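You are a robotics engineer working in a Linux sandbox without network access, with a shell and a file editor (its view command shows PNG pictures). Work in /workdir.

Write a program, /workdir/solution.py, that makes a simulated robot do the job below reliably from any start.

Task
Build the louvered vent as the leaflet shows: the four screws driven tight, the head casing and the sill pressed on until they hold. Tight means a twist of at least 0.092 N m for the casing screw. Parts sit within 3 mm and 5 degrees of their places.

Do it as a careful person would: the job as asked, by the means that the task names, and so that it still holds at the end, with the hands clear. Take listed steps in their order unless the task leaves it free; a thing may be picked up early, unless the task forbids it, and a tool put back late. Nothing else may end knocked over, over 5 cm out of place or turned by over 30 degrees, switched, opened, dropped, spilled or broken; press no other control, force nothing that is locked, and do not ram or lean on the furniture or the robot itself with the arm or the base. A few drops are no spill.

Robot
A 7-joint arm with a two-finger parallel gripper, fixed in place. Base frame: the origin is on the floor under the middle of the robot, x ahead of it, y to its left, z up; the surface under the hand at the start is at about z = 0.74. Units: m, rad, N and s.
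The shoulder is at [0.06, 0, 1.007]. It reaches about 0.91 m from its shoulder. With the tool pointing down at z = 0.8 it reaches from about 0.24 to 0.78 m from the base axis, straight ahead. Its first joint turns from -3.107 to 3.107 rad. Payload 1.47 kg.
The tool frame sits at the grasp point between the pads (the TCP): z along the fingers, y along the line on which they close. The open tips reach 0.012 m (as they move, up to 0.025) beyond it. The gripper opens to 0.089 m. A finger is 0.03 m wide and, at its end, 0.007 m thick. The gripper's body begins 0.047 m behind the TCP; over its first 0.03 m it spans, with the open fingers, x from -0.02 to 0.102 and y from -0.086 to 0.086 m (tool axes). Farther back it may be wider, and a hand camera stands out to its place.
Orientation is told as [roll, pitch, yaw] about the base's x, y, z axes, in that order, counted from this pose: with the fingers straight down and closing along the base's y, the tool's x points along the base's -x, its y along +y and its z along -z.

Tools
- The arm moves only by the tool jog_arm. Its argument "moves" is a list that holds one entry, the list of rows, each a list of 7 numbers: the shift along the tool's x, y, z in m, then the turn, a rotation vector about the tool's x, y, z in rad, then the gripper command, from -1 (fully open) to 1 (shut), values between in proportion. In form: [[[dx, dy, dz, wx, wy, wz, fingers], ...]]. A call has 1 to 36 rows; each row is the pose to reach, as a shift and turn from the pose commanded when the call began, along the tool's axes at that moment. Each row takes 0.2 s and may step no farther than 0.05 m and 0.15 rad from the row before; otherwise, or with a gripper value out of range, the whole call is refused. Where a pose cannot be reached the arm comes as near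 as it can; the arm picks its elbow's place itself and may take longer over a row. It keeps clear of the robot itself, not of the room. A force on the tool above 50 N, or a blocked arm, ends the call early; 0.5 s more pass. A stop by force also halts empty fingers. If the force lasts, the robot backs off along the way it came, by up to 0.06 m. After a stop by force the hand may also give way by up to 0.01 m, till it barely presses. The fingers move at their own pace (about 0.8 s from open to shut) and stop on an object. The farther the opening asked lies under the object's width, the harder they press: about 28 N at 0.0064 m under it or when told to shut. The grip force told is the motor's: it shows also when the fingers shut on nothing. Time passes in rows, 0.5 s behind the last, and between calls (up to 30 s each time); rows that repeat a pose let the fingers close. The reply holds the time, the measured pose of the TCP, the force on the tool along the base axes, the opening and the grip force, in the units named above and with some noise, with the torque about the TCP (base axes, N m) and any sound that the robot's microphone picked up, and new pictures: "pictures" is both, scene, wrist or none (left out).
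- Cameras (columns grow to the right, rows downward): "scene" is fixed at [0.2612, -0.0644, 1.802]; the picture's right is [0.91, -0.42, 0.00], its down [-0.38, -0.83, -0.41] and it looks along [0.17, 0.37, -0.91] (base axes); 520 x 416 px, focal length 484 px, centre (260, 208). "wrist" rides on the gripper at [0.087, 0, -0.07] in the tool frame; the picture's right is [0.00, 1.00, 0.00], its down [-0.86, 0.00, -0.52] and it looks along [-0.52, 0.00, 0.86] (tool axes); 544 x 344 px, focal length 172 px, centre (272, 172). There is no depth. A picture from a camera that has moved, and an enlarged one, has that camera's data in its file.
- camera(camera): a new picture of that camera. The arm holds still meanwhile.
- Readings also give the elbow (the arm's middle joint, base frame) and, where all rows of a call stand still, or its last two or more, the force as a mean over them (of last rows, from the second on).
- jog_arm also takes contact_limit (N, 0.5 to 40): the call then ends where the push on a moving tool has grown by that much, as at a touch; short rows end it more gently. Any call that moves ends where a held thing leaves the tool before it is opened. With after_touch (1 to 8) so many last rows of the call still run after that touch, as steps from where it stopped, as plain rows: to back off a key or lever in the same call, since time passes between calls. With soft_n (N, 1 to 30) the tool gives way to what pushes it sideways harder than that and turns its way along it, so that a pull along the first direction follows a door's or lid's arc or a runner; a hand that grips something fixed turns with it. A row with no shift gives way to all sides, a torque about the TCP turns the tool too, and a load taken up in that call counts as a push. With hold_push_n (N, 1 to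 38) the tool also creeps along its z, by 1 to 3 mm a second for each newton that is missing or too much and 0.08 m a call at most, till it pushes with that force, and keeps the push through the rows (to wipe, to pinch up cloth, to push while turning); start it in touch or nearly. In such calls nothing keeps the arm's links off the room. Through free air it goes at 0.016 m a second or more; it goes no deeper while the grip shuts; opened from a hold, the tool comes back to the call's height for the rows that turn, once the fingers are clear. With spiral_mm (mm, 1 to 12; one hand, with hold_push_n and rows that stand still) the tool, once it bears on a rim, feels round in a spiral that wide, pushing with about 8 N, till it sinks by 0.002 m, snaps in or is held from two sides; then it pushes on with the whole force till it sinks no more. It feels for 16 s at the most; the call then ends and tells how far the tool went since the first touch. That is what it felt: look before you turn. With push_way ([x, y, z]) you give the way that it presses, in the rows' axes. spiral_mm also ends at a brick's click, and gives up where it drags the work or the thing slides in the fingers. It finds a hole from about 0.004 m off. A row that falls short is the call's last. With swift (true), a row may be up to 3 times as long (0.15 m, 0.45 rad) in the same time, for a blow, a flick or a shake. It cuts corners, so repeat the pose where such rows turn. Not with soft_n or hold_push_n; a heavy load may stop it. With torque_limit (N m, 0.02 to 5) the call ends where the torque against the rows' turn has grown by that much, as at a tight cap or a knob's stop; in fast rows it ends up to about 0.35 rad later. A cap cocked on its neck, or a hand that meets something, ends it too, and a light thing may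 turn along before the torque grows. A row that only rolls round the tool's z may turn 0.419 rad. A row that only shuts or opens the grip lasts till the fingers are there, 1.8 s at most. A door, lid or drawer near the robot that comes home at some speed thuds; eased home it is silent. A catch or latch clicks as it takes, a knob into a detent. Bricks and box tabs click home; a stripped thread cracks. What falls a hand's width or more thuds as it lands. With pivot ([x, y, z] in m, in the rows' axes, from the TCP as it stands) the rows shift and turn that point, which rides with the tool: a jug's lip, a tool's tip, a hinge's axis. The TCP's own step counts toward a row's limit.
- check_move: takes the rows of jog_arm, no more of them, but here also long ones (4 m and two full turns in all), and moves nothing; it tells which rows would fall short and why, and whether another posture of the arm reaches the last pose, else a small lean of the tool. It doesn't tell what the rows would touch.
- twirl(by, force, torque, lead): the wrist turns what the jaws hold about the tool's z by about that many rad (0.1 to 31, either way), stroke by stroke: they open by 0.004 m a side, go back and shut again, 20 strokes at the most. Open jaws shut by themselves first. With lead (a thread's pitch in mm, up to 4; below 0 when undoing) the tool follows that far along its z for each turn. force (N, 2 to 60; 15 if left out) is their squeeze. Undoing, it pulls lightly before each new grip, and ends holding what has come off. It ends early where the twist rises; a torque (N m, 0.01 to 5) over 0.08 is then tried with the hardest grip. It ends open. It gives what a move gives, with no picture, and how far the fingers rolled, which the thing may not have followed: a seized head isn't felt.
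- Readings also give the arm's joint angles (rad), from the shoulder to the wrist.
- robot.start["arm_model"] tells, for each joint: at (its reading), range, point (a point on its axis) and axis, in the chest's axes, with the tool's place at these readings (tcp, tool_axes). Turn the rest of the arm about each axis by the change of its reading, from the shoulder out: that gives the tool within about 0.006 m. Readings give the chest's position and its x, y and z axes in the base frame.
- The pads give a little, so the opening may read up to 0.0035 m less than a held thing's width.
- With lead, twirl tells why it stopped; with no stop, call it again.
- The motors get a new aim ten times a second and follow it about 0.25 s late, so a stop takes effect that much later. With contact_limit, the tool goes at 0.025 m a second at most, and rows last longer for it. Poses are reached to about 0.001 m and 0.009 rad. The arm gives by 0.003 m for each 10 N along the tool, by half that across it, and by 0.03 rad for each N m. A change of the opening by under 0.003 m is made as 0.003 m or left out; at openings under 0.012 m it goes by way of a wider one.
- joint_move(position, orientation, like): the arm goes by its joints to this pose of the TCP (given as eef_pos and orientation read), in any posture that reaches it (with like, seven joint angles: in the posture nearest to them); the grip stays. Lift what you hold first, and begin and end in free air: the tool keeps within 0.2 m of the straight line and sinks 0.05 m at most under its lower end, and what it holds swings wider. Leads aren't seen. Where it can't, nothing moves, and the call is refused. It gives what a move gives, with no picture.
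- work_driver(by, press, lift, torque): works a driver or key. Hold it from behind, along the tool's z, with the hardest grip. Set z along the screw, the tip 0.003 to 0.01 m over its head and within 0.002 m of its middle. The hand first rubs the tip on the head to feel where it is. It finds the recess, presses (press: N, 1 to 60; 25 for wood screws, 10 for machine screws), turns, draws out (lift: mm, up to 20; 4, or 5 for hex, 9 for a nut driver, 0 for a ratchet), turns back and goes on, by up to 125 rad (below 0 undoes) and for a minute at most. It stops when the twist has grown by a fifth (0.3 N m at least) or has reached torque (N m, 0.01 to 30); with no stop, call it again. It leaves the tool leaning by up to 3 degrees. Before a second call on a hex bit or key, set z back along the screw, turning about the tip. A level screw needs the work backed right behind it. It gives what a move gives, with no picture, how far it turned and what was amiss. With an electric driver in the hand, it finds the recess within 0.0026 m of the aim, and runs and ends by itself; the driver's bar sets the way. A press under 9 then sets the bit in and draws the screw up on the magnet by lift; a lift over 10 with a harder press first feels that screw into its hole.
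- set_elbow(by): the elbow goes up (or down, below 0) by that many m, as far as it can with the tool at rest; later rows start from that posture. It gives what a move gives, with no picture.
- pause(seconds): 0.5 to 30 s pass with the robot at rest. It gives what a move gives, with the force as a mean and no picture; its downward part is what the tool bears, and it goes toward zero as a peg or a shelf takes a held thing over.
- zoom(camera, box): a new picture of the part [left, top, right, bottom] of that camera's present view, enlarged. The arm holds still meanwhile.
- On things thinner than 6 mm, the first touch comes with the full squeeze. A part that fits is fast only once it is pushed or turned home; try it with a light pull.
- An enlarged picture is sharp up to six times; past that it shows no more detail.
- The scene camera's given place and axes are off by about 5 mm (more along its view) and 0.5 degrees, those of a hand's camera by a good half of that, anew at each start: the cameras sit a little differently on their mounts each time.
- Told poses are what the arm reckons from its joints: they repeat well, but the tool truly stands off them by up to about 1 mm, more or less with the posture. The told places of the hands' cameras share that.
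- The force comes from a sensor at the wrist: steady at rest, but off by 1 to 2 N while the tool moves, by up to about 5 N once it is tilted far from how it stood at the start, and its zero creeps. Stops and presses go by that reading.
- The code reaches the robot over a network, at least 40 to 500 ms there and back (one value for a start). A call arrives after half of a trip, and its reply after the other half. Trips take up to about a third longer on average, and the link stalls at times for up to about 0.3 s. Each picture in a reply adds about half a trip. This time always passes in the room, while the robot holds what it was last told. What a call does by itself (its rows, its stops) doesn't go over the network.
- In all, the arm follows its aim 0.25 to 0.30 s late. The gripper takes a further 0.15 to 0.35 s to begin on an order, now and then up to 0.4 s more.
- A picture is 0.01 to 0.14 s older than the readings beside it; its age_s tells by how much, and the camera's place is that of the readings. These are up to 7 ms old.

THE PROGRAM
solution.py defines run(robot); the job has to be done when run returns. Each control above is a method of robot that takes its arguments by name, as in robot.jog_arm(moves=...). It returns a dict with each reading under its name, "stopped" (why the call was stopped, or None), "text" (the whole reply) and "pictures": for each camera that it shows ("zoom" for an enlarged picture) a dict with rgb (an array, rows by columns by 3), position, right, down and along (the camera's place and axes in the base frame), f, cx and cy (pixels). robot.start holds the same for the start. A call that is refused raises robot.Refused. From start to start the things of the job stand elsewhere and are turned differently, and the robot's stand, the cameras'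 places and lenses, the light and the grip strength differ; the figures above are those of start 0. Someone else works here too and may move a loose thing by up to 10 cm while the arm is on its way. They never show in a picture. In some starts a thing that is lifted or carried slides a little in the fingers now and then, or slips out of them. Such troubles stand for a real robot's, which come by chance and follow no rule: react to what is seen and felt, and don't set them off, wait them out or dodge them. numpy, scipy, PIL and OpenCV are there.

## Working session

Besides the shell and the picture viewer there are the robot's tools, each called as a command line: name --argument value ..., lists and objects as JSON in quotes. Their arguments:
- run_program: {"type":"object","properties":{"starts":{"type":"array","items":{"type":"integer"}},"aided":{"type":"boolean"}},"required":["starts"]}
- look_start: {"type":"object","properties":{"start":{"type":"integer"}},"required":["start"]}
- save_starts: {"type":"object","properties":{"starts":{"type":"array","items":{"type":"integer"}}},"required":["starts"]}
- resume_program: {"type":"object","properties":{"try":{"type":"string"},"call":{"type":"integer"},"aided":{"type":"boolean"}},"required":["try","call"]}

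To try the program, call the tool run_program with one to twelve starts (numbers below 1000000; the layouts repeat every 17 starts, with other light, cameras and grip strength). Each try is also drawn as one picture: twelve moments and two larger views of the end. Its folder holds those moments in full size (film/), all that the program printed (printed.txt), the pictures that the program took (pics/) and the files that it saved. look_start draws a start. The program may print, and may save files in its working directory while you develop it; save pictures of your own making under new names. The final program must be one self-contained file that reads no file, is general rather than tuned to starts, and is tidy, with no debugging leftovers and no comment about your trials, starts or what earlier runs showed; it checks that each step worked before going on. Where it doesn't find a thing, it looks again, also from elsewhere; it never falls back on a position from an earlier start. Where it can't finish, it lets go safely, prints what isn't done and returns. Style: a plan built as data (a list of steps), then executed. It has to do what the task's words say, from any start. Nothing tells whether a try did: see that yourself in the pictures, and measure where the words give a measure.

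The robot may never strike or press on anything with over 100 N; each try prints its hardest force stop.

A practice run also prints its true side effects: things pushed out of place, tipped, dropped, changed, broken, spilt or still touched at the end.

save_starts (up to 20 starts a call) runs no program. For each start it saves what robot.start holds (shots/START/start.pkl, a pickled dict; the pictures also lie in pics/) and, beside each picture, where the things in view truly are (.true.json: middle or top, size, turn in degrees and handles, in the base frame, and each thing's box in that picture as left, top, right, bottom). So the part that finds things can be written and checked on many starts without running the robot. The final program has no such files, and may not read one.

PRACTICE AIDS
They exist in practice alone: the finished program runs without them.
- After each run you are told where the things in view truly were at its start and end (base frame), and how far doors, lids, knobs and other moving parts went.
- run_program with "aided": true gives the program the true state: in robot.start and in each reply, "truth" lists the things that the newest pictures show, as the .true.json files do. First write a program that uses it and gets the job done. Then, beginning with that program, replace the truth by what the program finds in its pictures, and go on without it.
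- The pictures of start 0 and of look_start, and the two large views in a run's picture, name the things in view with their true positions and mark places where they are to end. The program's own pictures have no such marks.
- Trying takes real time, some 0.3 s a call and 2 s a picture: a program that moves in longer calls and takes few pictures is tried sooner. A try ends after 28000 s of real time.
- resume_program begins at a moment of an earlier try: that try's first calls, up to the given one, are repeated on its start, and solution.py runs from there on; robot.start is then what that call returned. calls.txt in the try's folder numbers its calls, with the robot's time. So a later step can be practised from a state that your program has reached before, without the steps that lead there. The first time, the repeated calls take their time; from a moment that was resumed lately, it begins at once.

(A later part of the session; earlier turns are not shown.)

```bash
cd /workdir/dev && cat p4_room.py
```

```text
# ---------------------------------------------------------------- the hand in the room

TABLE = 0.74
LITTER = 31
SLIDE = 22 * MM
RISES = (0, 0.075, 0.1, 0.125, 0.15, 0.18, 0.21, 0.25, 0.3, 0.36, 0.44)
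FLAT = (20 * MM, 20 * MM, 0, 0, 0, 0.3)
STANDING = (5 * MM, 5 * MM, MM, 0.02, 0.02, 0.2)


class Ground:
    """What lies on the table round a point, from a picture taken above it.

    known: the corners of convex things that are left out of it.
    """

    SPAN = 0.16

    def __init__(self, view, middle, known=()):
        self.middle = middle + 3 * MM * Z
        table = view.flatten(view.likeness("table"), self.middle, self.SPAN, MM)[0]
        free = np.uint8(cv2.medianBlur(table, 3) > 0.2)
        self.table = cv2.morphologyEx(free, cv2.MORPH_OPEN, np.ones((5, 5), np.uint8))
        if self.table.any():
            cv2.fillConvexPoly(self.table, cv2.convexHull(cv2.findNonZero(self.table)), 1)
            free |= 1 - cv2.erode(self.table, np.ones((5, 5), np.uint8))
        for corners in known:
            shadow = np.array([view.at_height(pixel, self.middle[2]) for pixel in view.project(corners)])
            hull = cv2.convexHull(np.int32(self._cells(shadow) + 0.5))
            cv2.fillConvexPoly(free, hull, 1)
            cv2.polylines(free, [hull], True, 1, thickness=4)
        self.distance = cv2.distanceTransform(free, cv2.DIST_L2, 5) * MM

    def _cells(self, points):
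        return (points - self.middle)[:, :2] / MM + int(self.SPAN / MM)

    def bears(self, points):
        return View.sample(self.table, self._cells(points)[None]).all()

    def clearance(self, points, radii):
        beside = View.sample(self.distance, self._cells(points)[None])[0]
        above = np.maximum(0, points[:, 2] - self.middle[2] + (3 - LITTER) * MM)
        return (np.hypot(beside, above) - radii).min()


class Room:
    """The table and the things on it, as boxes: x, y and z limits (mm) in the axes of a pose."""

    def __init__(self):
        self.things = {}
        self.put("robot", Pose(), (-100, 110, -100, 100, 0, 1080))
        for name, top in (("table", 0), ("litter", LITTER), ("unseen", 270)):
            self.put(name, Pose(TABLE * Z), (-2000, 2000, -2000, 2000, -500, top))

    def put(self, name, pose, *boxes):
        low, high = np.reshape(boxes, (-1, 1, 3, 2)).transpose(3, 0, 1, 2) * MM
        self.things[name] = (pose, (low + high) / 2, (high - low) / 2)

    def drop(self, name):
        self.things.pop(name, None)

    def low_boxes(self):
        """The corners of each box that stands less than a hand high on the table."""
        signs = np.array([(x, y, z) for x in (-1, 1) for y in (-1, 1) for z in (-1, 1)])
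        boxes = [pose @ (middle + signs * half) for pose, middles, halves in self.things.values()
                 for middle, half in zip(middles, halves)]
        return [corners for corners in boxes if np.abs(corners[:, 2] - TABLE).max() < 0.1]

    def depths(self, view, names):
        """For each pixel of a view, the depth of the nearest of the things whose names begin in some ways."""
        depth = np.full(view.depth.shape, 9.0, np.float32)
        rays = view.ray(np.dstack(np.indices(depth.shape)[::-1]))
        for name, (pose, middles, halves) in self.things.items():
            if name.startswith(names) and name not in ("litter", "robot"):
                slopes = np.float32(1 / (rays @ pose.R + 1e-9)).transpose(2, 0, 1).copy()
                for middle, half in zip(np.float32(middles - pose.local(view.camera.p)), np.float32(halves)):
                    reach, spread = middle[0, :, None, None] * slopes, half[0, :, None, None] * np.abs(slopes)
                    near, far = (reach - spread).max(0), (reach + spread).min(0)
                    depth = np.where((0 < near) & (near < far), np.minimum(depth, near), depth)
        return depth

    def clearance(self, points, radii=0, skip=()):
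        """The least room between some spheres and the things, bar those whose names begin as in skip."""
        least = np.inf
        for name, (pose, middles, halves) in self.things.items():
            if not name.startswith(tuple(skip)):
                out = np.abs(pose.local(points) - middles) - halves
                apart = np.linalg.norm(np.maximum(out, 0), axis=-1) + np.minimum(out.max(-1), 0)
                least = min(least, (apart - radii).min())
        return least


def best_of(options, merit):
    """From (cost, option) pairs, the option with the most merit for its cost; None if none has any."""
    best, most = None, -np.inf
    for cost, option in sorted(options, key=lambda pair: pair[0]):
        if 1 - cost <= most:
            break
        worth = merit(option)
        if worth > 0 and worth - cost > most:
            best, most = option, worth - cost
    return best


class Worker:
    """Moves, looks, takes and lets go. hold is the pose of the held part in the tool's axes."""

    def __init__(self, robot):
        self.arm = Arm(robot)
        self.eye = Eye(self.arm)
        self.room = Room()
        self.table = TABLE
        self.leads = defaultdict(list)
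        self.part = self.hold = self.grip_gap = self.ground = None

    def on_table(self, point):
        return np.r_[point[:2], self.table]

    def _spheres(self, pose, q, gap):
        """The hand, the held part, and the forearm wherever the arm may choose to put its elbow."""
        _, shoulder, _, elbow, _, wrist, _ = self.arm.model.forward(q)[1]
        elbows = [wrist + turn(unit(wrist - shoulder) * swing) @ (elbow - wrist) for swing in (-0.6, 0, 0.6)]
        hand, forearm = hand_spheres(gap), np.vstack([np.linspace(wrist, end, 7)[:5] for end in elbows])
        load = self.hold @ self.part.bulk if self.part else np.empty((0, 3))
        return (np.r_[pose @ hand[:, :3], forearm, pose @ load],
                np.r_[hand[:, 3], np.full(len(forearm), 0.06), np.zeros(len(load))])

    def _clearances(self, pose, q, gap, skip=()):
        """The room left to the known things and to the small ones on the table."""
        spheres = self._spheres(pose, q, gap or self.arm.gap)
        if self.ground is None:
            return self.room.clearance(*spheres, skip), np.inf
        return self.room.clearance(*spheres, ["litter", *skip]), self.ground.clearance(*spheres)

    def clearance(self, pose, q=None):
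        q = self.arm.model.posture(pose) if q is None else q
        return -1.0 if q is None else min(self._clearances(pose, q, None))

    def merit(self, pose, gap=None, skip=(), margin=0.01):
        """1 for a pose that is easy to reach and well clear of things, 0 or less for one that won't do."""
        q = self.arm.model.posture(pose) if pose.z[2] < -0.3 else None
        ease = self.arm.model.ease(q)
        if ease <= 0:
            return -1.0
        things, litter = self._clearances(pose, q, gap, skip)
        return min(1.0, ease / 0.35, things / margin, litter / (3 * MM))

    def nearness(self, goal, start=None):
        """1 if the joints need not turn on the way to a pose, and the less the more they do."""
        q = self.arm.q if start is None else self.arm.model.posture(start)
        return np.exp(-np.abs(self.arm.model.posture(goal) - q).sum() / 20)

    def choose(self, options, what, merit=None):
        choice = best_of(options, merit or self.merit)
        if choice is None:
            raise Trouble(f"no way to {what}")
        return choice

    def glide(self, *poses, **options):
        try:
            self.arm.glide(poses, **options)
        finally:
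            self.check_hold()

    def travel(self, goal):
        """Go to a pose through free air. An empty hand stops on the way if the arm's posture has drifted."""
        way = self._way_to(goal)
        if self.part:
            return self.glide(*way, goal)
        self.glide(*way)
        for _ in range(5):
            postures = self.arm.unwinding()
            if not len(postures):
                break
            if min(self.clearance(self.arm.model.forward(q)[0], q) for q in postures) > 0.025:
                self.arm.unwind()
                break
            higher = self.arm.raised(self.arm.aim, self.arm.aim.p[2] + 0.06)
            if min(self.merit(higher), self.merit(higher.toward(self.arm.aim, 0.5))) <= 0:
                break
            self.glide(higher)
        if max(self.arm.aim.gap_to(goal)) > 2 * MM:
            self.glide(*self._way_to(goal), goal)

    def _way_to(self, goal):
        """A safe way to a place above a pose: a direct one, else by way of a place high up before the robot."""
        start, model = self.arm.aim, self.arm.model
        if self.clearance(goal) < 0:
            raise Trouble("there is no room for the hand")
        for margin in (SLIDE if self.part else 15 * MM, 8 * MM):
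            way = self._direct_way(start, goal, margin)
            if way:
                return way
            hub = self.on_table(model.shoulder) + 0.42 * heading(model.outward((start.p + goal.p) / 2)) + 0.36 * Z
            for stop in (Pose(hub, start.R), Pose(hub, goal.R), Pose(hub, start.toward(goal, 0.5).R)):
                if self.merit(stop) > 0.3:
                    legs = self._direct_way(start, stop, margin), self._direct_way(stop, goal, margin)
                    if all(legs):
                        return [*legs[0], stop, *legs[1]]
        raise Trouble("no free way for the arm")

    def _direct_way(self, start, goal, margin):
        """The lowest way from above one pose to above another that keeps a margin, or None."""
        ends = self.clearance(start), self.clearance(goal)
        need = np.clip(min(ends) - 2 * MM, 3 * MM, margin)
        for level, rise in product((True, False) if self.part else (False,), RISES):
            for way in self.arm.routes(start, goal, self.table + rise, level):
                legs = (start.toward(way[0], 0.5), goal.toward(way[-1], 0.5))
                if (all(self.clearance(pose) >= need for pose in way)
                        and all(self.clearance(leg) > min(need, end - MM) for leg, end in zip(legs, ends))):
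                    return way
        return None

    def look_down(self, target, distance, yaw=None, slant=0.0):
        """Bring the camera over a target, as near as can be to the way asked."""
        yaw = self.arm.model.outward(target) if yaw is None else yaw
        options = [(abs(swing) / 3 + abs(tip) + 2 * more, self.eye.aimed(target, yaw + swing, slant + tip, distance + more))
                   for swing in (0, 0.4, -0.4, 0.8, -0.8, 1.4, -1.4) for tip in (0, 0.15, -0.15, 0.3, 0.5)
                   for more in (0, 0.06, 0.12)]
        self.travel(self.choose(options, "look there"))

    def feel(self, goal, limit=4, step=0.045):
        """Move till the hand meets something. Tells how far short of the goal it ended."""
        way = unit(goal.p - self.arm.aim.p)
        self.arm.move(goal, step=step, contact_limit=limit)
        self.check_hold()
        return (goal.p - self.arm.tool.p) @ way

    def shut_on(self, part, hold, least, most):
        """Shut the fingers, and tell whether they hold something as wide as the part."""
        before = self.arm.gap
        if least < self.arm.set_gap(0) < most:
            self.part, self.hold, self.grip_gap = part, hold, self.arm.gap
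            return True
        self.arm.set_gap(before)
        return False

    def check_hold(self):
        if self.part and self.arm.gap < min(0.4 * self.grip_gap, self.grip_gap - 2 * MM):
            lost, self.part = self.part, None
            self.leads[lost].insert(0, self.on_table(self.arm.tool @ self.hold @ lost.bulk.mean(0)))
            raise Trouble(f"the {lost.name} slipped out of the fingers")

    def gauge(self, place):
        """Touch the held part down at a pose where it will rest, to learn how far it has slid in the fingers."""
        goal = place @ self.hold.inv()
        self.glide(goal + SLIDE * Z)
        slid = self.feel(goal - 4 * MM * Z, 3, 3 * MM) - 4 * MM
        self.hold = (goal + slid * Z).inv() @ place
        self.rise(4 * MM)

    def let_go(self, gap):
        self.part = None
        self.arm.set_gap(gap)

    def rise(self, height):
        self.glide(self.arm.aim + height * Z)
```

```bash
cd /workdir/dev && sed -n 1,345p p5_job.py
```

```text
# ---------------------------------------------------------------- the job

# Where to look for loose parts, in the frame's axes; the nearest to a part's usual side comes first.
STATIONS = np.array([(0, -190, 0), (300, -150, 0), (380, 30, 0), (-330, -100, 0)]) * MM
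# For each loose part: the search's step and least score, and the picture's half width.
SEARCH = {CASING: (3 * MM, 0.35, 0.27), SILL: (3 * MM, 0.35, 0.22), HEAD: (3 * MM, 0.35, 0.22),
          SCREW: (MM, 0.24, 0.125)}
DOWN_GROOVE = unit((-1, 0, -1))
SCREW_LEAN = 55 * DEG
CORNER = 13 * MM


SLAT_FLIPS = [Pose(SLAT.height / 2 * Z, turn(np.pi * axis)) @ Pose(-SLAT.height / 2 * Z) for axis in (0 * Z, Z, X, Y)]


def slat_grips():
    """The ways to hold a slat: their cost, the tool's pose in the slat's axes, and the width that is held."""
    for (rank, lean), offset, level in product(enumerate((-20, 20, -10, 10, -30, 30, 40, 50)), (0, 25), (32, 38, 45)):
        hand = grasp((-offset * MM, 0, level * MM), (lean < 0) * np.pi, lean * DEG, SLAT.width)
        yield 0.03 * rank + offset / 100 + (level - 32) / 25, hand, SLAT.width


def round_about(middle, offsets):
    """Offsets (mm) at which to try a fit, the nearest to a middle first."""
    return sorted(offsets, key=lambda offset: np.linalg.norm(np.subtract(offset, middle)))


def ring(radius, count):
    """No offset, and then some level ones round it."""
    return [np.zeros(3), *(radius * heading(2 * np.pi * k / count) for k in range(count))]


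class Job(Worker):
    def __init__(self, robot):
        super().__init__(robot)
        self.tries = 0
        self.frame = self.rack = self.driver = None
        self.sightings = []
        self.slots, self.grooves = list(range(9)), [*range(1, 9), 0]
        self.target = self.unpushed = None
        self.holes, self.heads = {}, {}
        self.groove_offsets = round_about((0, 0.4), product((0, 2.5, -2.5, 5, -5), (0.4, 1.9, -1.1, 3.4)))

    # ---- getting to know the place

    def find_frame(self):
        scene = camera_of(self.arm.robot.start["pictures"]["scene"])
        model = self.arm.model
        yaw = model.outward(scene.p + scene.z * (TABLE - scene.p[2]) / scene.z[2])
        yaw += (0, 0.35, -0.35, 0.8, -0.8)[self.tries % 5]
        spot = self.on_table(model.shoulder) + 0.48 * heading(yaw)
        self.look_down(spot, 0.455, yaw, 8 * DEG)
        score, frame = self.eye.whole().search(FRAME.faces, spot, 0.5, 4 * MM)[0]
        if score < 0.3:
            raise Trouble("the frame is not in view")
        if frame.y @ (frame.p - model.shoulder) < 0:
            frame = frame @ Pose(R=turn(Z * np.pi))
        self.frame, self.sightings = frame, []
        self.look_down(frame @ (FRAME_HEIGHT * Z), 0.38)
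        if self.sight_holes(14 * MM) < 3:
            raise Trouble("what looked like the frame has no screw holes")
        self.settle_frame()

    def sight_holes(self, reach):
        """Note where the frame's screw holes show from here. Tells how many did."""
        count = len(self.sightings)
        for hole in SCREW_HOLES - HOLE_SHADE * Z:
            view = self.eye.look(self.frame @ hole)
            pixel = view.hole(self.frame @ hole, 4.2 * MM, reach) if view.shows(self.frame @ hole) else None
            if pixel is not None:
                self.sightings.append((view, hole, pixel))
        return len(self.sightings) - count

    def settle_frame(self):
        self.frame, miss = self.eye.calibrate(self.sightings, self.frame)
        self.table = self.frame.p[2]
        self.room.put("table", self.frame, (-2000, 2000, -2000, 2000, -500, 0))
        self.room.put("frame", self.frame, *FRAME_BOXES)
        self.room.put("leaflet", self.frame @ Pose((0, 98 * MM, 0), turn(-26.8 * DEG * X)), (-400, 190, 0, 60, 0, 300))
        self.room.put("leaflet's foot", self.frame, (-400, 190, 98, 500, 0, 10))
        return miss

    def find_driver(self):
        """Find the electric driver by the cross on its top, and the stand by the hand driver beside it."""
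        spots = [self.frame @ (u * MM, v * MM, 0) for u, v in ((280, 100), (300, -50), (430, 100), (150, 150))]
        for spot in ([self.on_table(self.driver.p)] if self.driver else []) + spots:
            for _ in range(2):
                self.look_down(spot + 0.227 * Z, 0.26, slant=20 * DEG)
                view = self.eye.look(spot + 0.227 * Z, 0.14)
                score, pose = view.search(DRIVER.faces, spot, 0.14, MM)[0]
                if score < 0.2:
                    break
                pose, share = self.eye.look((pose + DRIVER_FOOT * Z) @ DRIVER.corners).fit(
                    DRIVER, pose + DRIVER_FOOT * Z, STANDING, 4 * MM)
                if share > 0.6:
                    self.driver = pose
                    return self.place_stand(view)
                spot = self.on_table(pose.p)
        raise Trouble("the electric driver was not found")

    def place_stand(self, view):
        foot = self.on_table(self.driver.p)
        score, other = view.search(HAND_DRIVER_FACES, foot, 0.1, MM)[0]
        beside = other.p - foot
        if score > 0.3 and 0.06 < np.linalg.norm(beside) < 0.11:
            stand = Pose(foot, axes_from(Z, beside))
            self.room.put("stand", stand, (-55, 139, -35, 35, 0, 70))
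            self.room.put("hand driver", other, (-18, 18, -18, 18, 0, 198))
        else:
            self.room.put("stand", Pose(foot, self.frame.R), (-55, 139, -90, 90, 0, 70))
            self.room.put("hand driver", Pose(foot, self.frame.R), (45, 100, -70, 70, 0, 198))
        self.room.put("driver", self.driver, (-22, 22, -22, 22, 60, 221))
        self.room.drop("unseen")

    def calibrate(self):
        """Learn how the camera truly sits from the frame's screw holes, seen from several sides."""
        middle = self.frame @ (FRAME_HEIGHT * Z)
        yaw = self.arm.model.outward(middle)
        for swing, slant, distance in ((80, -10, 0.27), (40, 25, 0.3), (0, 0, 0.22), (-40, 25, 0.3), (-80, -10, 0.27)):
            self.look_down(middle, distance, yaw + swing * DEG, slant * DEG)
            self.sight_holes(10 * MM)
            miss = self.settle_frame()
        if len(self.sightings) < 12 or miss > 0.5 * MM:
            raise Trouble("the frame's holes could not be measured")

    def relocate_frame(self):
        """Measure the frame anew: it has some play in its fence."""
        self.sightings = []
        self.look_down(self.frame @ (FRAME_HEIGHT * Z), 0.24 + 0.04 * self.tries)
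        if self.sight_holes(5 * MM) < 3:
            raise Trouble("the frame's holes are not in view")
        frame, miss = self.eye.locate(self.sightings, self.frame)
        note('   LOCATE',self.frame.local(frame.p)*1000,(frame.yaw-self.frame.yaw)/DEG,miss*1000)
        if miss > MM:
            raise Trouble("the frame's holes could not be measured")
        self.frame = frame

    def find_rack(self):
        for station in np.roll(STATIONS, 1 - self.tries, 0)[:2]:
            spot = self.frame @ station
            self.look_down(spot, 0.42)
            score, pose = self.eye.look(spot, 0.26).search(RACK.faces, spot, 0.2, 3 * MM)[0]
            if score < 0.25:
                continue
            self.look_down(pose.p + 0.06 * Z, 0.3)
            view = self.eye.look(pose @ RACK.corners, 0.03)
            pose = view.search(RACK.faces, pose.p, 0.16, 2 * MM)[0][1]
            pose, share = view.fit(RACK, pose, FLAT, 6 * MM)
            if share > 0.3:
                self.rack = pose
                self.room.put("rack", pose, *RACK_BOXES)
                for slot in self.slots:
                    self.room.put(f"slat {slot}", self.slot_pose(slot), SLAT_BOX)
                return
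        raise Trouble("the rack of slats was not found")

    # ---- loose parts

    def sight(self, part, spot, count):
        """Likely poses of a part on the free table round a spot, from where the camera is."""
        step, least, span = SEARCH[part]
        found = self.eye.look(spot, span).search(part.faces, spot, span, step, count, max(part.width, 0.03))
        return [pose for score, pose in found
                if score > least and self.room.clearance(pose.p + 3 * MM * Z, skip=["table", "litter"]) > 0]

    def spots_for(self, part):
        """Places where a part was seen: earlier, and then in a survey of the table."""
        leads = self.leads[part]
        while leads:
            yield leads.pop(0)
        for station in STATIONS if part is CASING else np.roll(STATIONS, -1, 0):
            spot = self.frame @ station
            self.look_down(spot, 0.45)
            tiles = [(u, v, 0) for u in (-0.11, 0.11) for v in (-0.06, 0.1)] if part is SCREW else [(0, 0, 0)]
            for tile in tiles:
                for pose in self.sight(part, spot + self.frame.R @ tile, 4 if part is SCREW else 2):
                    if all(np.linalg.norm(pose.p - lead) > 0.02 for lead in leads):
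                        leads.append(pose.p)
            while leads:
                yield leads.pop(0)

    def find(self, part):
        """The pose of a loose part. What lies round it is noted in self.ground."""
        self.ground = None
        for spot in self.spots_for(part):
            self.look_down(spot, 0.33)
            for pose in sorted(self.sight(part, spot, 3), key=lambda pose: np.linalg.norm(pose.p - spot) > 0.03):
                view = self.eye.look(pose @ part.corners, 0.01 + part.length / 40)
                fits = [view.fit(part, way, FLAT, 4 * MM + part.length / 40) for way in (pose, pose @ part.end_for_end)]
                pose, share = max(fits, key=lambda fit: fit[1])
                if share > 0.55:
                    known = self.room.low_boxes() + [pose @ corners for _, corners in part.pieces]
                    self.ground = Ground(self.eye.look(pose.p, Ground.SPAN), pose.p, known)
                    return pose
        raise Trouble(f"no {part.name} was found")

    def approach(self, part, pose, grip, gap):
        """Hover over a grip and look once more. Gives the part's pose and the grip as they are now."""
        self.leads[part].insert(0, self.on_table(pose.p))
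        self.arm.set_gap(gap)
        self.travel(grip + 0.045 * Z)
        now, share = self.eye.look(pose @ part.corners).fit(part, pose, FLAT, 3 * MM)
        if share < 0.4:
            raise Trouble(f"the {part.name} is no longer where it was")
        return now, now @ pose.inv() @ grip

    def take_bar(self, part, depth, offsets, places):
        """Take a casing or the sill across its width, the fingertips a depth above its foot."""
        def merit(option):
            hold = option[0].inv() @ pose
            return min(self.merit(*option, ["table"]),
                       max(self.merit(place @ hold.inv(), part.width + 0.012, ["frame"]) for place in places))

        pose, options = self.find(part), []
        for (rank, offset), side, lean, slack in product(enumerate(offsets), (1, -1), (0, 0.3), (0.016, 0.008)):
            grip = grasp(pose @ (side * offset * MM, 0, depth + lean * CORNER), pose.yaw + (side < 0) * np.pi,
                         lean, part.width)
            options.append((0.1 * rank + lean + 20 * (0.016 - slack), (grip, part.width + slack)))
        grip, gap = self.choose(options, f"take the {part.name}", merit)
        pose, grip = self.approach(part, pose, grip, gap)
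        self.glide(grip + 0.035 * Z)
        if self.feel(grip) > 3 * MM or not self.shut_on(part, self.arm.tool.inv() @ pose, part.width - 4 * MM, part.width + 3 * MM):
            self.rise(0.05)
            raise Trouble(f"the fingers missed the {part.name}")
        self.hold.p[1] = 0
        self.leads[part].pop(0)
        self.rise(0.06)

    def seat(self, places):
        """Lower the held part onto its pegs, in one of the poses that are right for it, and let go."""
        part = self.part
        options = [(abs(roll) * 4, place @ Pose(R=turn(X * roll)))
                   for place in places for roll in np.array([0, 3, -3, 5, -5, 8, -8]) * DEG]
        place = self.choose(options, f"set down the {part.name}",
                            lambda pose: self.merit(pose @ self.hold.inv(), part.width + 0.012, ["frame"]))
        self.travel(place @ self.hold.inv() + 0.04 * Z)
        self.arm.sounds.clear()
        for attempt, (du, dv) in enumerate(((0, 0), (0, 0), (1.5, 0), (-1.5, 0), (0, 1.5), (0, -1.5), (3, 0), (-3, 0))):
            if attempt == 1:
                self.gauge(place + PEG_HEIGHT * Z + 7 * MM * place.x)
            goal = place @ self.hold.inv() + self.frame.R @ (du * MM, dv * MM, 0)
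            self.glide(goal + (12 * MM if attempt else PEG_HEIGHT + SLIDE) * Z)
            unloaded = self.arm.force[2]
            short = self.feel(goal - 2 * MM * Z, step=2.5 * MM) - 2 * MM
            while short > 2.5 * MM and self.arm.force[2] < unloaded + 7:
                self.arm.move(self.arm.aim - 1.5 * MM * Z)
                self.check_hold()
                short = self.arm.tool.p[2] - goal.p[2]
            if short <= 2.5 * MM:
                self.let_go(part.width + 0.012)
                return self.rise(0.045)
            self.rise(12 * MM)
        self.rise(0.03)
        raise Trouble(f"the {part.name} does not go onto its pegs")

    # ---- slats

    def slot_pose(self, slot):
        return self.rack @ Pose((0, RACK_SLOTS[slot], SLAT_FOOT))

    def slat_pose(self, groove, depth):
        """The pose of a slat whose lower edge is a depth into a groove."""
        mouth = Pose((GROOVE_MOUTHS[groove], 0, FRAME_HEIGHT), axes_from(-DOWN_GROOVE, Y))
        return self.frame @ (mouth + depth * DOWN_GROOVE)

    def target_for(self, hand, gap):
        """The first empty groove, and the depth, to which a slat can be brought with the hand so placed on it."""
        for depth, groove in product((24 * MM, 18 * MM), self.grooves):
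            worth = min(self.merit(self.slat_pose(groove, way) @ hand, gap, ["litter"], 3 * MM) for way in (depth, -0.045))
            if worth > 0.3:
                return groove, depth
        return None

    def take_slat(self):
        slot = self.slots[0]
        pose = self.slot_pose(slot)

        def merit(option):
            way, hand, width = option
            worth = min(self.merit(way @ hand, width + 0.009, [f"slat {slot}"], 1.5 * MM),
                        *(self.merit(self.slat_pose(groove, way) @ hand, width + 6 * MM, ["litter"], 2 * MM) for way in (depth, -0.045)))
            return worth * self.nearness(way @ hand, self.slat_pose(groove, depth) @ hand) if worth > 0 else worth

        groove = self.grooves[0]
        depth = 24 * MM if 0 < groove < 8 else 18 * MM
        options = [(cost, (pose @ flip, hand, width)) for cost, hand, width in slat_grips() for flip in SLAT_FLIPS[:2]]
        pose, hand, width = self.choose(options, "take a slat", merit)
        self.target, grip = (groove, depth), pose @ hand
        self.arm.set_gap(width + 0.009)
        self.travel(grip + 0.045 * Z)
        self.glide(grip + 0.03 * Z)
        if self.feel(grip) > 4 * MM or not self.shut_on(SLAT, self.arm.tool.inv() @ pose, 4.5 * MM, 9 * MM):
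            self.rise(0.045)
            raise Trouble("the fingers missed the slat")
        self.hold.p[1] = 0
        self.room.drop(f"slat {self.slots.pop(0)}")
        self.rise(0.082)

    def insert_slat(self):
        groove, depth = self.target
        self.travel(self.slat_pose(groove, -0.045) @ self.hold.inv())
        for offset in self.groove_offsets:
            hand = Pose(np.r_[offset, 0] * MM) @ self.hold.inv()
            self.glide(self.slat_pose(groove, -SLIDE) @ hand)
            if self.feel(self.slat_pose(groove, depth) @ hand) < 9 * MM:
                self.groove_offsets = round_about(offset, self.groove_offsets)
                self.let_go(self.grip_gap + 6 * MM)
                self.unpushed = groove
                return self.glide(self.slat_pose(groove, depth - 0.035) @ hand)
        self.glide(self.slat_pose(groove, -0.045) @ hand)
        raise Trouble("the slat does not go into its grooves")

    def push_slat(self, groove, offset):
        """Push a slat down its grooves with shut fingers. Tells how far short of home it ended."""
        home = self.slat_pose(groove, GROOVE_LENGTH)
        options = []
        for (rank, lean), roll in product(enumerate(np.array([20, -20, 30, -30, 40, -40]) * DEG), (23, 35)):
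            side = np.sign(lean)
            hand = grasp((offset, 0, SLAT.height), (lean < 0) * np.pi, lean, 0, -side * CORNER, -side * roll * DEG)
            options.append((0.05 * rank + (roll - 23) / 40, home @ hand))
        goal = self.choose(options, "push the slat",
                           lambda pose: min(self.merit(pose + out * home.z, MM, ["frame"]) for out in (0, 0.055)))
        self.arm.set_gap(0)
        self.travel(goal + 0.055 * home.z)
        short = self.feel(goal - 5 * MM * home.z, 6) - 5 * MM
        self.glide(goal + 0.055 * home.z)
        return short

    def fit_slat(self):
        if self.unpushed is None:
            if self.part is not SLAT:
                if self.leads[SLAT]:
                    self.retrieve_slat()
                else:
                    self.take_slat()
            self.insert_slat()
        groove = self.unpushed
        shorts = [self.push_slat(groove, 0)]
        if shorts[0] > 3 * MM:
            shorts = [self.push_slat(groove, offset) for offset in (0.035, -0.035, 0)]
        self.unpushed, home = None, self.slat_pose(groove, GROOVE_LENGTH)
        if np.abs(shorts).max() > 3 * MM:
            self.leads[SLAT].append(self.on_table(home.p))
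```

```bash
cd /workdir/dev && sed -n 346,670p p5_job.py
```

```text
            raise Trouble("the slat is not home in its grooves")
        self.grooves.remove(groove)
        self.room.put(f"frame's louver {groove}", home, SLAT_BOX)

    def retrieve_slat(self):
        spot = self.leads[SLAT][0] + 0.03 * Z
        self.arm.set_gap(0.085); o=self.arm.model.outward(spot)
        for swing,slant in ((0,0),(0,30),(70,30),(-70,30)):
            self.look_down(spot,0.3,o+swing*DEG,slant*DEG); self.eye.look(spot,0.14)
            LOG.append(dict(kind='survey',n=Proxy.n,tag=0,spot=spot,state=flat_state(self)))
        raise SystemExit

    # ---- casings

    def fit_casing(self, v):
        places = [self.frame @ Pose.flat(0, v * MM, FRAME_HEIGHT, yaw) for yaw in (0, np.pi)]
        if self.part is not CASING:
            self.take_bar(CASING, MM, (15, 25, 5, 40), places)
        self.seat(places)
        self.room.put(f"frame's casing {v}", self.frame, (-144, 144, v - 16, v + 16, 50, 63))

    def check_casing(self, v):
        """Measure a casing's two screw holes, which have to lie over the frame's."""
        for screw in np.flatnonzero(SCREW_HOLES[:, 1] * v > 0):
            place = self.frame @ (SCREW_HOLES[screw] + CASING.height * Z)
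            self.look_down(place, 0.2, slant=0.2 * self.tries)
            view = self.eye.look(place)
            pixel = view.hole(place, 5.4 * MM, 3 * MM)
            if pixel is None or np.linalg.norm(view.at_height(pixel, place[2]) - place) > 2 * MM:
                raise Trouble("the casing's hole is not over the frame's")
            self.holes[screw] = view.at_height(pixel, place[2])

    # ---- screws

    @staticmethod
    def screw_grip(pose):
        """The grip on a screw's head that leaves its shank free."""
        return grasp(pose.p, pose.yaw, SCREW_LEAN, SCREW.width, -CORNER)

    def pinch_screw(self, pose, grip, gap, least, skew=0.0):
        """Take a screw off the table. The jaws turn one that lies askew between them."""
        pose, grip = self.approach(SCREW, pose, grip, gap)
        self.glide(grip + 10 * MM * Z)
        short = self.feel(grip - 3 * MM * Z, 2, 2 * MM) - 3 * MM
        self.arm.move(self.arm.aim + MM * Z)
        hold = self.arm.tool.inv() @ (Pose(pose.p + short * Z, turn(Z * skew) @ pose.R))
        if short > 3.5 * MM or not self.shut_on(SCREW, hold, least, gap - 3 * MM):
            self.rise(0.04)
            raise Trouble("the fingers missed the screw")
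        self.hold.p[1] = 0
        self.leads[SCREW].pop(0)
        self.rise(0.01)

    def head_merit(self, pose, gap=0.02):
        return self.merit(self.screw_grip(pose), gap, ["table"])

    def take_screw(self):
        """Take a screw by its head; one that lies awkwardly is first shifted to where there is room."""
        for _ in range(5):
            pose = self.find(SCREW)
            for gap in (0.02, 0.015):
                if self.head_merit(pose, gap) > 0.3:
                    return self.pinch_screw(pose, self.screw_grip(pose), gap, 6.5 * MM)
            options = []
            for skew, way, lean, slack in product((0, 25, -25, 50, -50, 90), (0, 180), (0, 20, -20, 40, 55), (11, 6)):
                across = abs(np.sin(skew * DEG))
                point, gap = pose @ (0.0115 * across * X), SCREW.width + slack * MM + 0.02 * across
                for edge in [-CORNER * np.sign(lean)] if lean else [0, -0.01, 0.01]:
                    grip = grasp(point, pose.yaw + (skew + way) * DEG, lean * DEG, SCREW.width, edge)
                    cost = 0.7 * across + abs(lean) / 250 + 5 * abs(edge) + 0.02 * (11 - slack)
                    options.append((cost, (grip, gap, skew * DEG * (skew < 90))))
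            grip, gap, skew = self.choose(options, "take the screw", lambda option: self.merit(*option[:2], ["table"]))
            self.pinch_screw(pose, grip, gap, 3 * MM, skew)
            self.shift_screw(pose)
        raise Trouble("the screw does not come to lie where it can be taken")

    def shift_screw(self, origin):
        """Lay the held screw down close by, so that its head can be taken; else nearer to the robot."""
        gap = self.grip_gap + 0.008

        def merit(option):
            pose, final = option
            if not self.ground.bears(pose @ (2 * SCREW.bulk)):
                return -1.0
            worth = min(self.ground.clearance(pose @ SCREW.bulk, 0.008),
                        self.room.clearance(pose @ SCREW.bulk, 0.008, ["table", "litter"])) / 0.015
            if worth > 0:
                worth = min(worth, self.merit(pose @ self.hold.inv(), gap, ["table"]))
            return min(worth, self.head_merit(pose) - 0.3) if final and worth > 0 else worth

        options, front = [], self.frame @ STATIONS[0]
        for dx, dy, yaw in product(*[np.linspace(-0.12, 0.12, 9)] * 2, np.arange(-6, 6) * np.pi / 6):
            pose = Pose.flat(*(origin.p + (dx, dy, 0)), (self.arm.aim @ self.hold).yaw + yaw)
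            options += [(3 * np.hypot(dx, dy) + abs(yaw) / 20, (pose, True)),
                        (1.5 + 5 * np.linalg.norm(pose.p - front) + abs(yaw) / 20, (pose, False))]
        self.lay_down(self.choose(options, "lay the screw down", merit)[0], gap)

    def lay_down(self, pose, gap):
        part, goal = self.part, pose @ self.hold.inv()
        self.travel(goal + 0.01 * Z)
        self.feel(goal - 3 * MM * Z, 2.5, 2 * MM)
        self.let_go(gap)
        self.rise(0.045)
        self.leads[part].insert(0, pose.p)

    def stand_screw(self, screw):
        if self.part is not SCREW:
            self.take_screw()
        hole = self.holes[screw]

        def tool_for(upright):
            return upright @ (self.hold @ SCREW_TIP).inv()

        options = [(abs(swing) / 10, Pose(hole, axes_from(heading(self.arm.model.outward(hole) + swing), -Z)))
                   for swing in np.arange(-6, 6) * np.pi / 6]
        upright = self.choose(options, "stand the screw", lambda pose: self.merit(tool_for(pose), 0.02, ["frame"]))
        self.travel(tool_for(upright) + 0.025 * Z)
        grid = sorted(((a, b) for a in range(-3, 4) for b in range(-1, 2)), key=lambda ab: np.hypot(ab[0], 1.7 * ab[1]))
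        for along, across in grid:
            goal = tool_for(upright) + 1.2 * MM * (along * upright.z + across * upright.y)
            self.glide(goal + 4 * MM * Z)
            if self.feel(goal - 7 * MM * Z, 2.5, MM) < 3 * MM:
                break
            self.glide(self.arm.aim + (goal.p[2] + 4 * MM - self.arm.aim.p[2]) * Z)
        else:
            self.rise(0.03)
            raise Trouble("the screw does not go into its hole")
        self.let_go(0.02)
        self.glide(self.arm.aim - 0.04 * self.arm.aim.z)
        self.room.put(f"screw {screw}", Pose(hole), (-5, 5, -5, 5, 0, 16))
        self.look_down(hole + SCREW_STANDS * Z, 0.2)
        head, share = self.eye.look(hole + SCREW_STANDS * Z).fit(STANDING_HEAD, Pose(hole), (2 * MM, 2 * MM, 0, 0, 0, 0), 2 * MM)
        if share < 0.6:
            self.room.drop(f"screw {screw}")
            raise Trouble("the screw does not stand in its hole")
        self.heads[screw] = head.p

    def take_driver(self):
        self.find_driver()
        middle, options = self.driver @ (DRIVER_GRIP * Z), []
        for side, skew, lean in product(range(4), (0, 5, -5, 10, -10), (-40, -30, -20)):
            hand = grasp(middle, self.driver.yaw + (90 * side + skew) * DEG, lean * DEG, DRIVER.width)
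            options.append((abs(skew) / 30 + abs(lean + 40) / 60, Pose(middle, hand.R)))
        grip = self.choose(options, "take the driver",
                           lambda grip: min(self.merit(grip + rise * Z, 0.07, ["driver"]) for rise in (0, 0.09)))
        self.arm.set_gap(0.07)
        self.travel(grip - 0.08 * grip.z)
        pose, share = self.eye.look(self.driver @ DRIVER.corners).fit(DRIVER, self.driver, STANDING, 4 * MM)
        if share < 0.5 or np.linalg.norm(pose.p - self.driver.p) > 7 * MM:
            raise Trouble("the driver is no longer where it was")
        hold = grip.inv() @ Pose(self.driver.p, axes_from(Z, grip.x))
        if self.feel(grip) > 4 * MM or not self.shut_on(DRIVER, hold, 38 * MM, 46 * MM):
            self.glide(grip - 0.08 * grip.z)
            raise Trouble("the fingers missed the driver")
        self.room.drop("driver")
        self.glide(self.arm.aim + 0.09 * Z, step=0.01)

    def hover_driver(self, points, skip):
        """Bring the held driver upright over the first of some points. Gives its pose with the tip at that point."""
        def merit(yaw):
            goals = [Pose.flat(*point, yaw) @ self.hold.inv() for point in points]
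            worth = min(self.merit(goal, skip=skip) for goal in goals)
            return worth * self.nearness(goals[0]) if worth > 0 else worth

        options = [(abs(np.sin(swing)) / 8, self.frame.yaw + swing) for swing in np.arange(24) * np.pi / 12]
        pose = Pose.flat(*points[0], self.choose(options, "bring the driver there", merit))
        self.travel(pose @ self.hold.inv() + 0.045 * Z)
        return pose

    def measure_bit(self, pose):
        """Learn where the bit's tip is: its height by a light touch on a casing, the rest from a picture."""
        self.gauge(pose)
        driver = self.arm.tool @ self.hold
        tip, score = self.eye.look(driver.p, 0.02).point(BIT_SIDE, driver.p, (7, 7, 12, 25)[self.tries % 4] * MM)
        note("   BIT", score, driver.local(tip) * 1000, self.hold.inv().p * 1000)
        if score > 0.4:
            self.hold = self.arm.tool.inv() @ Pose(tip, axes_from(driver @ (DRIVER_GRIP * Z) - tip, driver.x))
        self.rise(0.025)

    def run_driver(self):
        """Press the driver down, which runs it, till its clutch clicks or it sinks no more. Tells which."""
        untwisted, still = self.arm.moment[2], 0
        self.arm.sounds.clear()
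        for push in (8, 10, 10, 10, 10, 12, 12, 12):
            height = self.arm.tool.p[2]
            self.arm.bear_down(push, 9)
            still = still + 1 if height - self.arm.tool.p[2] < 0.5 * MM else 0
            if self.arm.heard("click") or still == 3:
                break
        tight, tip = self.arm.heard("click"), Pose(self.arm.aim @ self.hold.p)
        self.arm.move(self.arm.aim + 3 * MM * Z)
        for _ in range(8):
            twist = self.arm.moment[2] - untwisted
            if abs(twist) < 0.05:
                break
            self.arm.move(tip @ Pose(R=turn(Z * np.clip(twist / 18, -0.02, 0.02))) @ tip.inv() @ self.arm.aim)
        self.arm.ease_off(0.03, step=0.005)
        self.check_hold()
        return tight

    def drive_screw(self, screw):
        if self.part is not DRIVER:
            self.take_driver()
        head = self.heads[screw]
        beside = head - np.sign(SCREW_HOLES[screw, 0]) * (0.045 + 0.005 * self.tries) * self.frame.x
        pose = self.hover_driver([beside, head], ["frame", f"screw {screw}"])
        self.measure_bit(pose)
        for offset in ring(2.2 * MM, 4 if self.tries else 0):
            goal = Pose(head + offset, pose.R) @ self.hold.inv()
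            self.glide(goal + (SCREW_STANDS + 8 * MM) * Z)
            touch = self.feel(goal + 4 * MM * Z, 3, 2.5 * MM) + 4 * MM
            note("drive", offset, touch)
            if (touch > 6 * MM or self.tries > 1) and self.run_driver():
                return self.room.drop(f"screw {screw}")
            self.glide(goal + (SCREW_STANDS + 8 * MM) * Z)
        raise Trouble("the screw is not tight")

    def return_driver(self):
        mouth = self.on_table(self.driver.p) + STAND_HEIGHT * Z
        pose = self.hover_driver([mouth], ["stand"])
        goal = pose @ self.hold.inv()
        for offset in ring(4 * MM, 6):
            self.glide(goal + offset + 0.03 * Z)
            short = self.feel(goal + offset - (STAND_HEIGHT - DRIVER_FOOT + 3 * MM) * Z, 3)
            note("return", short)
            if short < 0.04:
                break
            self.glide(goal + offset + 0.03 * Z)
        else:
            raise Trouble("the driver does not go into its stand")
        self.let_go(0.07)
        self.glide(self.arm.aim - 0.08 * self.arm.aim.z)
        self.room.put("driver", self.driver, (-22, 22, -22, 22, 60, 221))

    # ---- the sill and the head casing

    def fit_sill(self):
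        places = [self.frame @ Pose.flat(-0.156, 0, FRAME_HEIGHT, yaw) for yaw in (np.pi / 2, -np.pi / 2)]
        if self.part is not SILL:
            self.take_bar(SILL, 10 * MM, (10, 20, 0, 35, -15, 50, -35, 65, -50, -65), places)
        self.seat(places)
        self.room.put("sill", self.frame, (-168, -144, -98, 98, 50, 78))

    def fit_head(self):
        places = [self.frame @ Pose.flat(0.1644, 0, FRAME_HEIGHT, -np.pi / 2)]
        if self.part is not HEAD:
            self.take_bar(HEAD, 3 * MM, (8, 0, 20, 35, -15, 50, -35), places)
        self.seat(places)
        self.room.put("head casing", self.frame, (144, 185, -98, 98, 50, 81))

    def press(self, part, u):
        """Press a part that sits on its pegs till it snaps home."""
        top = self.frame @ (u * MM, 0, FRAME_HEIGHT + part.height)
        options = [(abs(swing) / 10, grasp(top, self.frame.yaw + np.pi / 2 + swing, 0, 0)) for swing in np.arange(-3, 4) * np.pi / 6]
        goal = self.choose(options, f"press the {part.name}", lambda pose: self.merit(pose, MM, ["frame", part.name]))
        self.travel(goal + 0.025 * Z)
        self.arm.set_gap(0)
        self.glide(goal + 0.01 * Z)
        high = self.feel(goal - 4 * MM * Z, step=2 * MM) - 4 * MM
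        for push in (24, 28, 32, 36):
            self.arm.bear_down(push, 4)
            if self.arm.heard("snap"):
                break
        note("press", high, push)
        self.arm.ease_off(0.04)
        if not self.arm.heard("snap"):
            raise Trouble(f"the {part.name} did not snap home")

    def stand_clear(self):
        self.look_down(self.frame.p, 0.42)
        self.eye.look(self.frame @ FRAME.corners, 0.03)

    def recover(self):
        self.arm.move(self.arm.aim + 0.02 * Z, contact_limit=10)


TRIES = 6
PLAN = [
    ("find the frame", Job.find_frame),
    ("find the drivers", Job.find_driver),
    ("measure the frame", Job.calibrate),
    ("find the slats", Job.find_rack),
    *[(f"slat {slat}", Job.fit_slat) for slat in (1, 2)],
    ("measure the frame again", Job.relocate_frame),
    *[(f"slat {slat}", Job.fit_slat) for slat in range(3, 10)],
    ("measure the frame once more", Job.relocate_frame),
    ("far side casing", Job.fit_casing, 74),
    ("check the far side casing", Job.check_casing, 74),
    ("near side casing", Job.fit_casing, -74),
    ("check the near side casing", Job.check_casing, -74),
    *[(f"stand screw {screw + 1}", Job.stand_screw, screw) for screw in range(4)],
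    *[(f"drive screw {screw + 1}", Job.drive_screw, screw) for screw in range(4)],
    ("put the driver back", Job.return_driver),
    ("set the sill on", Job.fit_sill),
    ("press the sill", Job.press, SILL, -156),
    ("set the head casing on", Job.fit_head),
    ("press the head casing", Job.press, HEAD, 156),
    ("stand clear", Job.stand_clear),
]


def carry_out(job, step):
    """Do one step of the plan, trying again where it fails. Tells whether it was done."""
    what, action, *arguments = step
    for job.tries in range(TRIES):
        job.ground = None
        try:
            action(job, *arguments)
            return True
        except (Trouble, job.arm.robot.Refused) as trouble:
            print(f"{what}: {trouble}")
            job.recover()
    return False


def run(robot):
    job = Job(robot)
    for index, step in enumerate(PLAN):
        if not carry_out(job, step):
            print("Not done:", PLAN[index][0], "and the steps after it")
            return
    print("The vent is built.")
```

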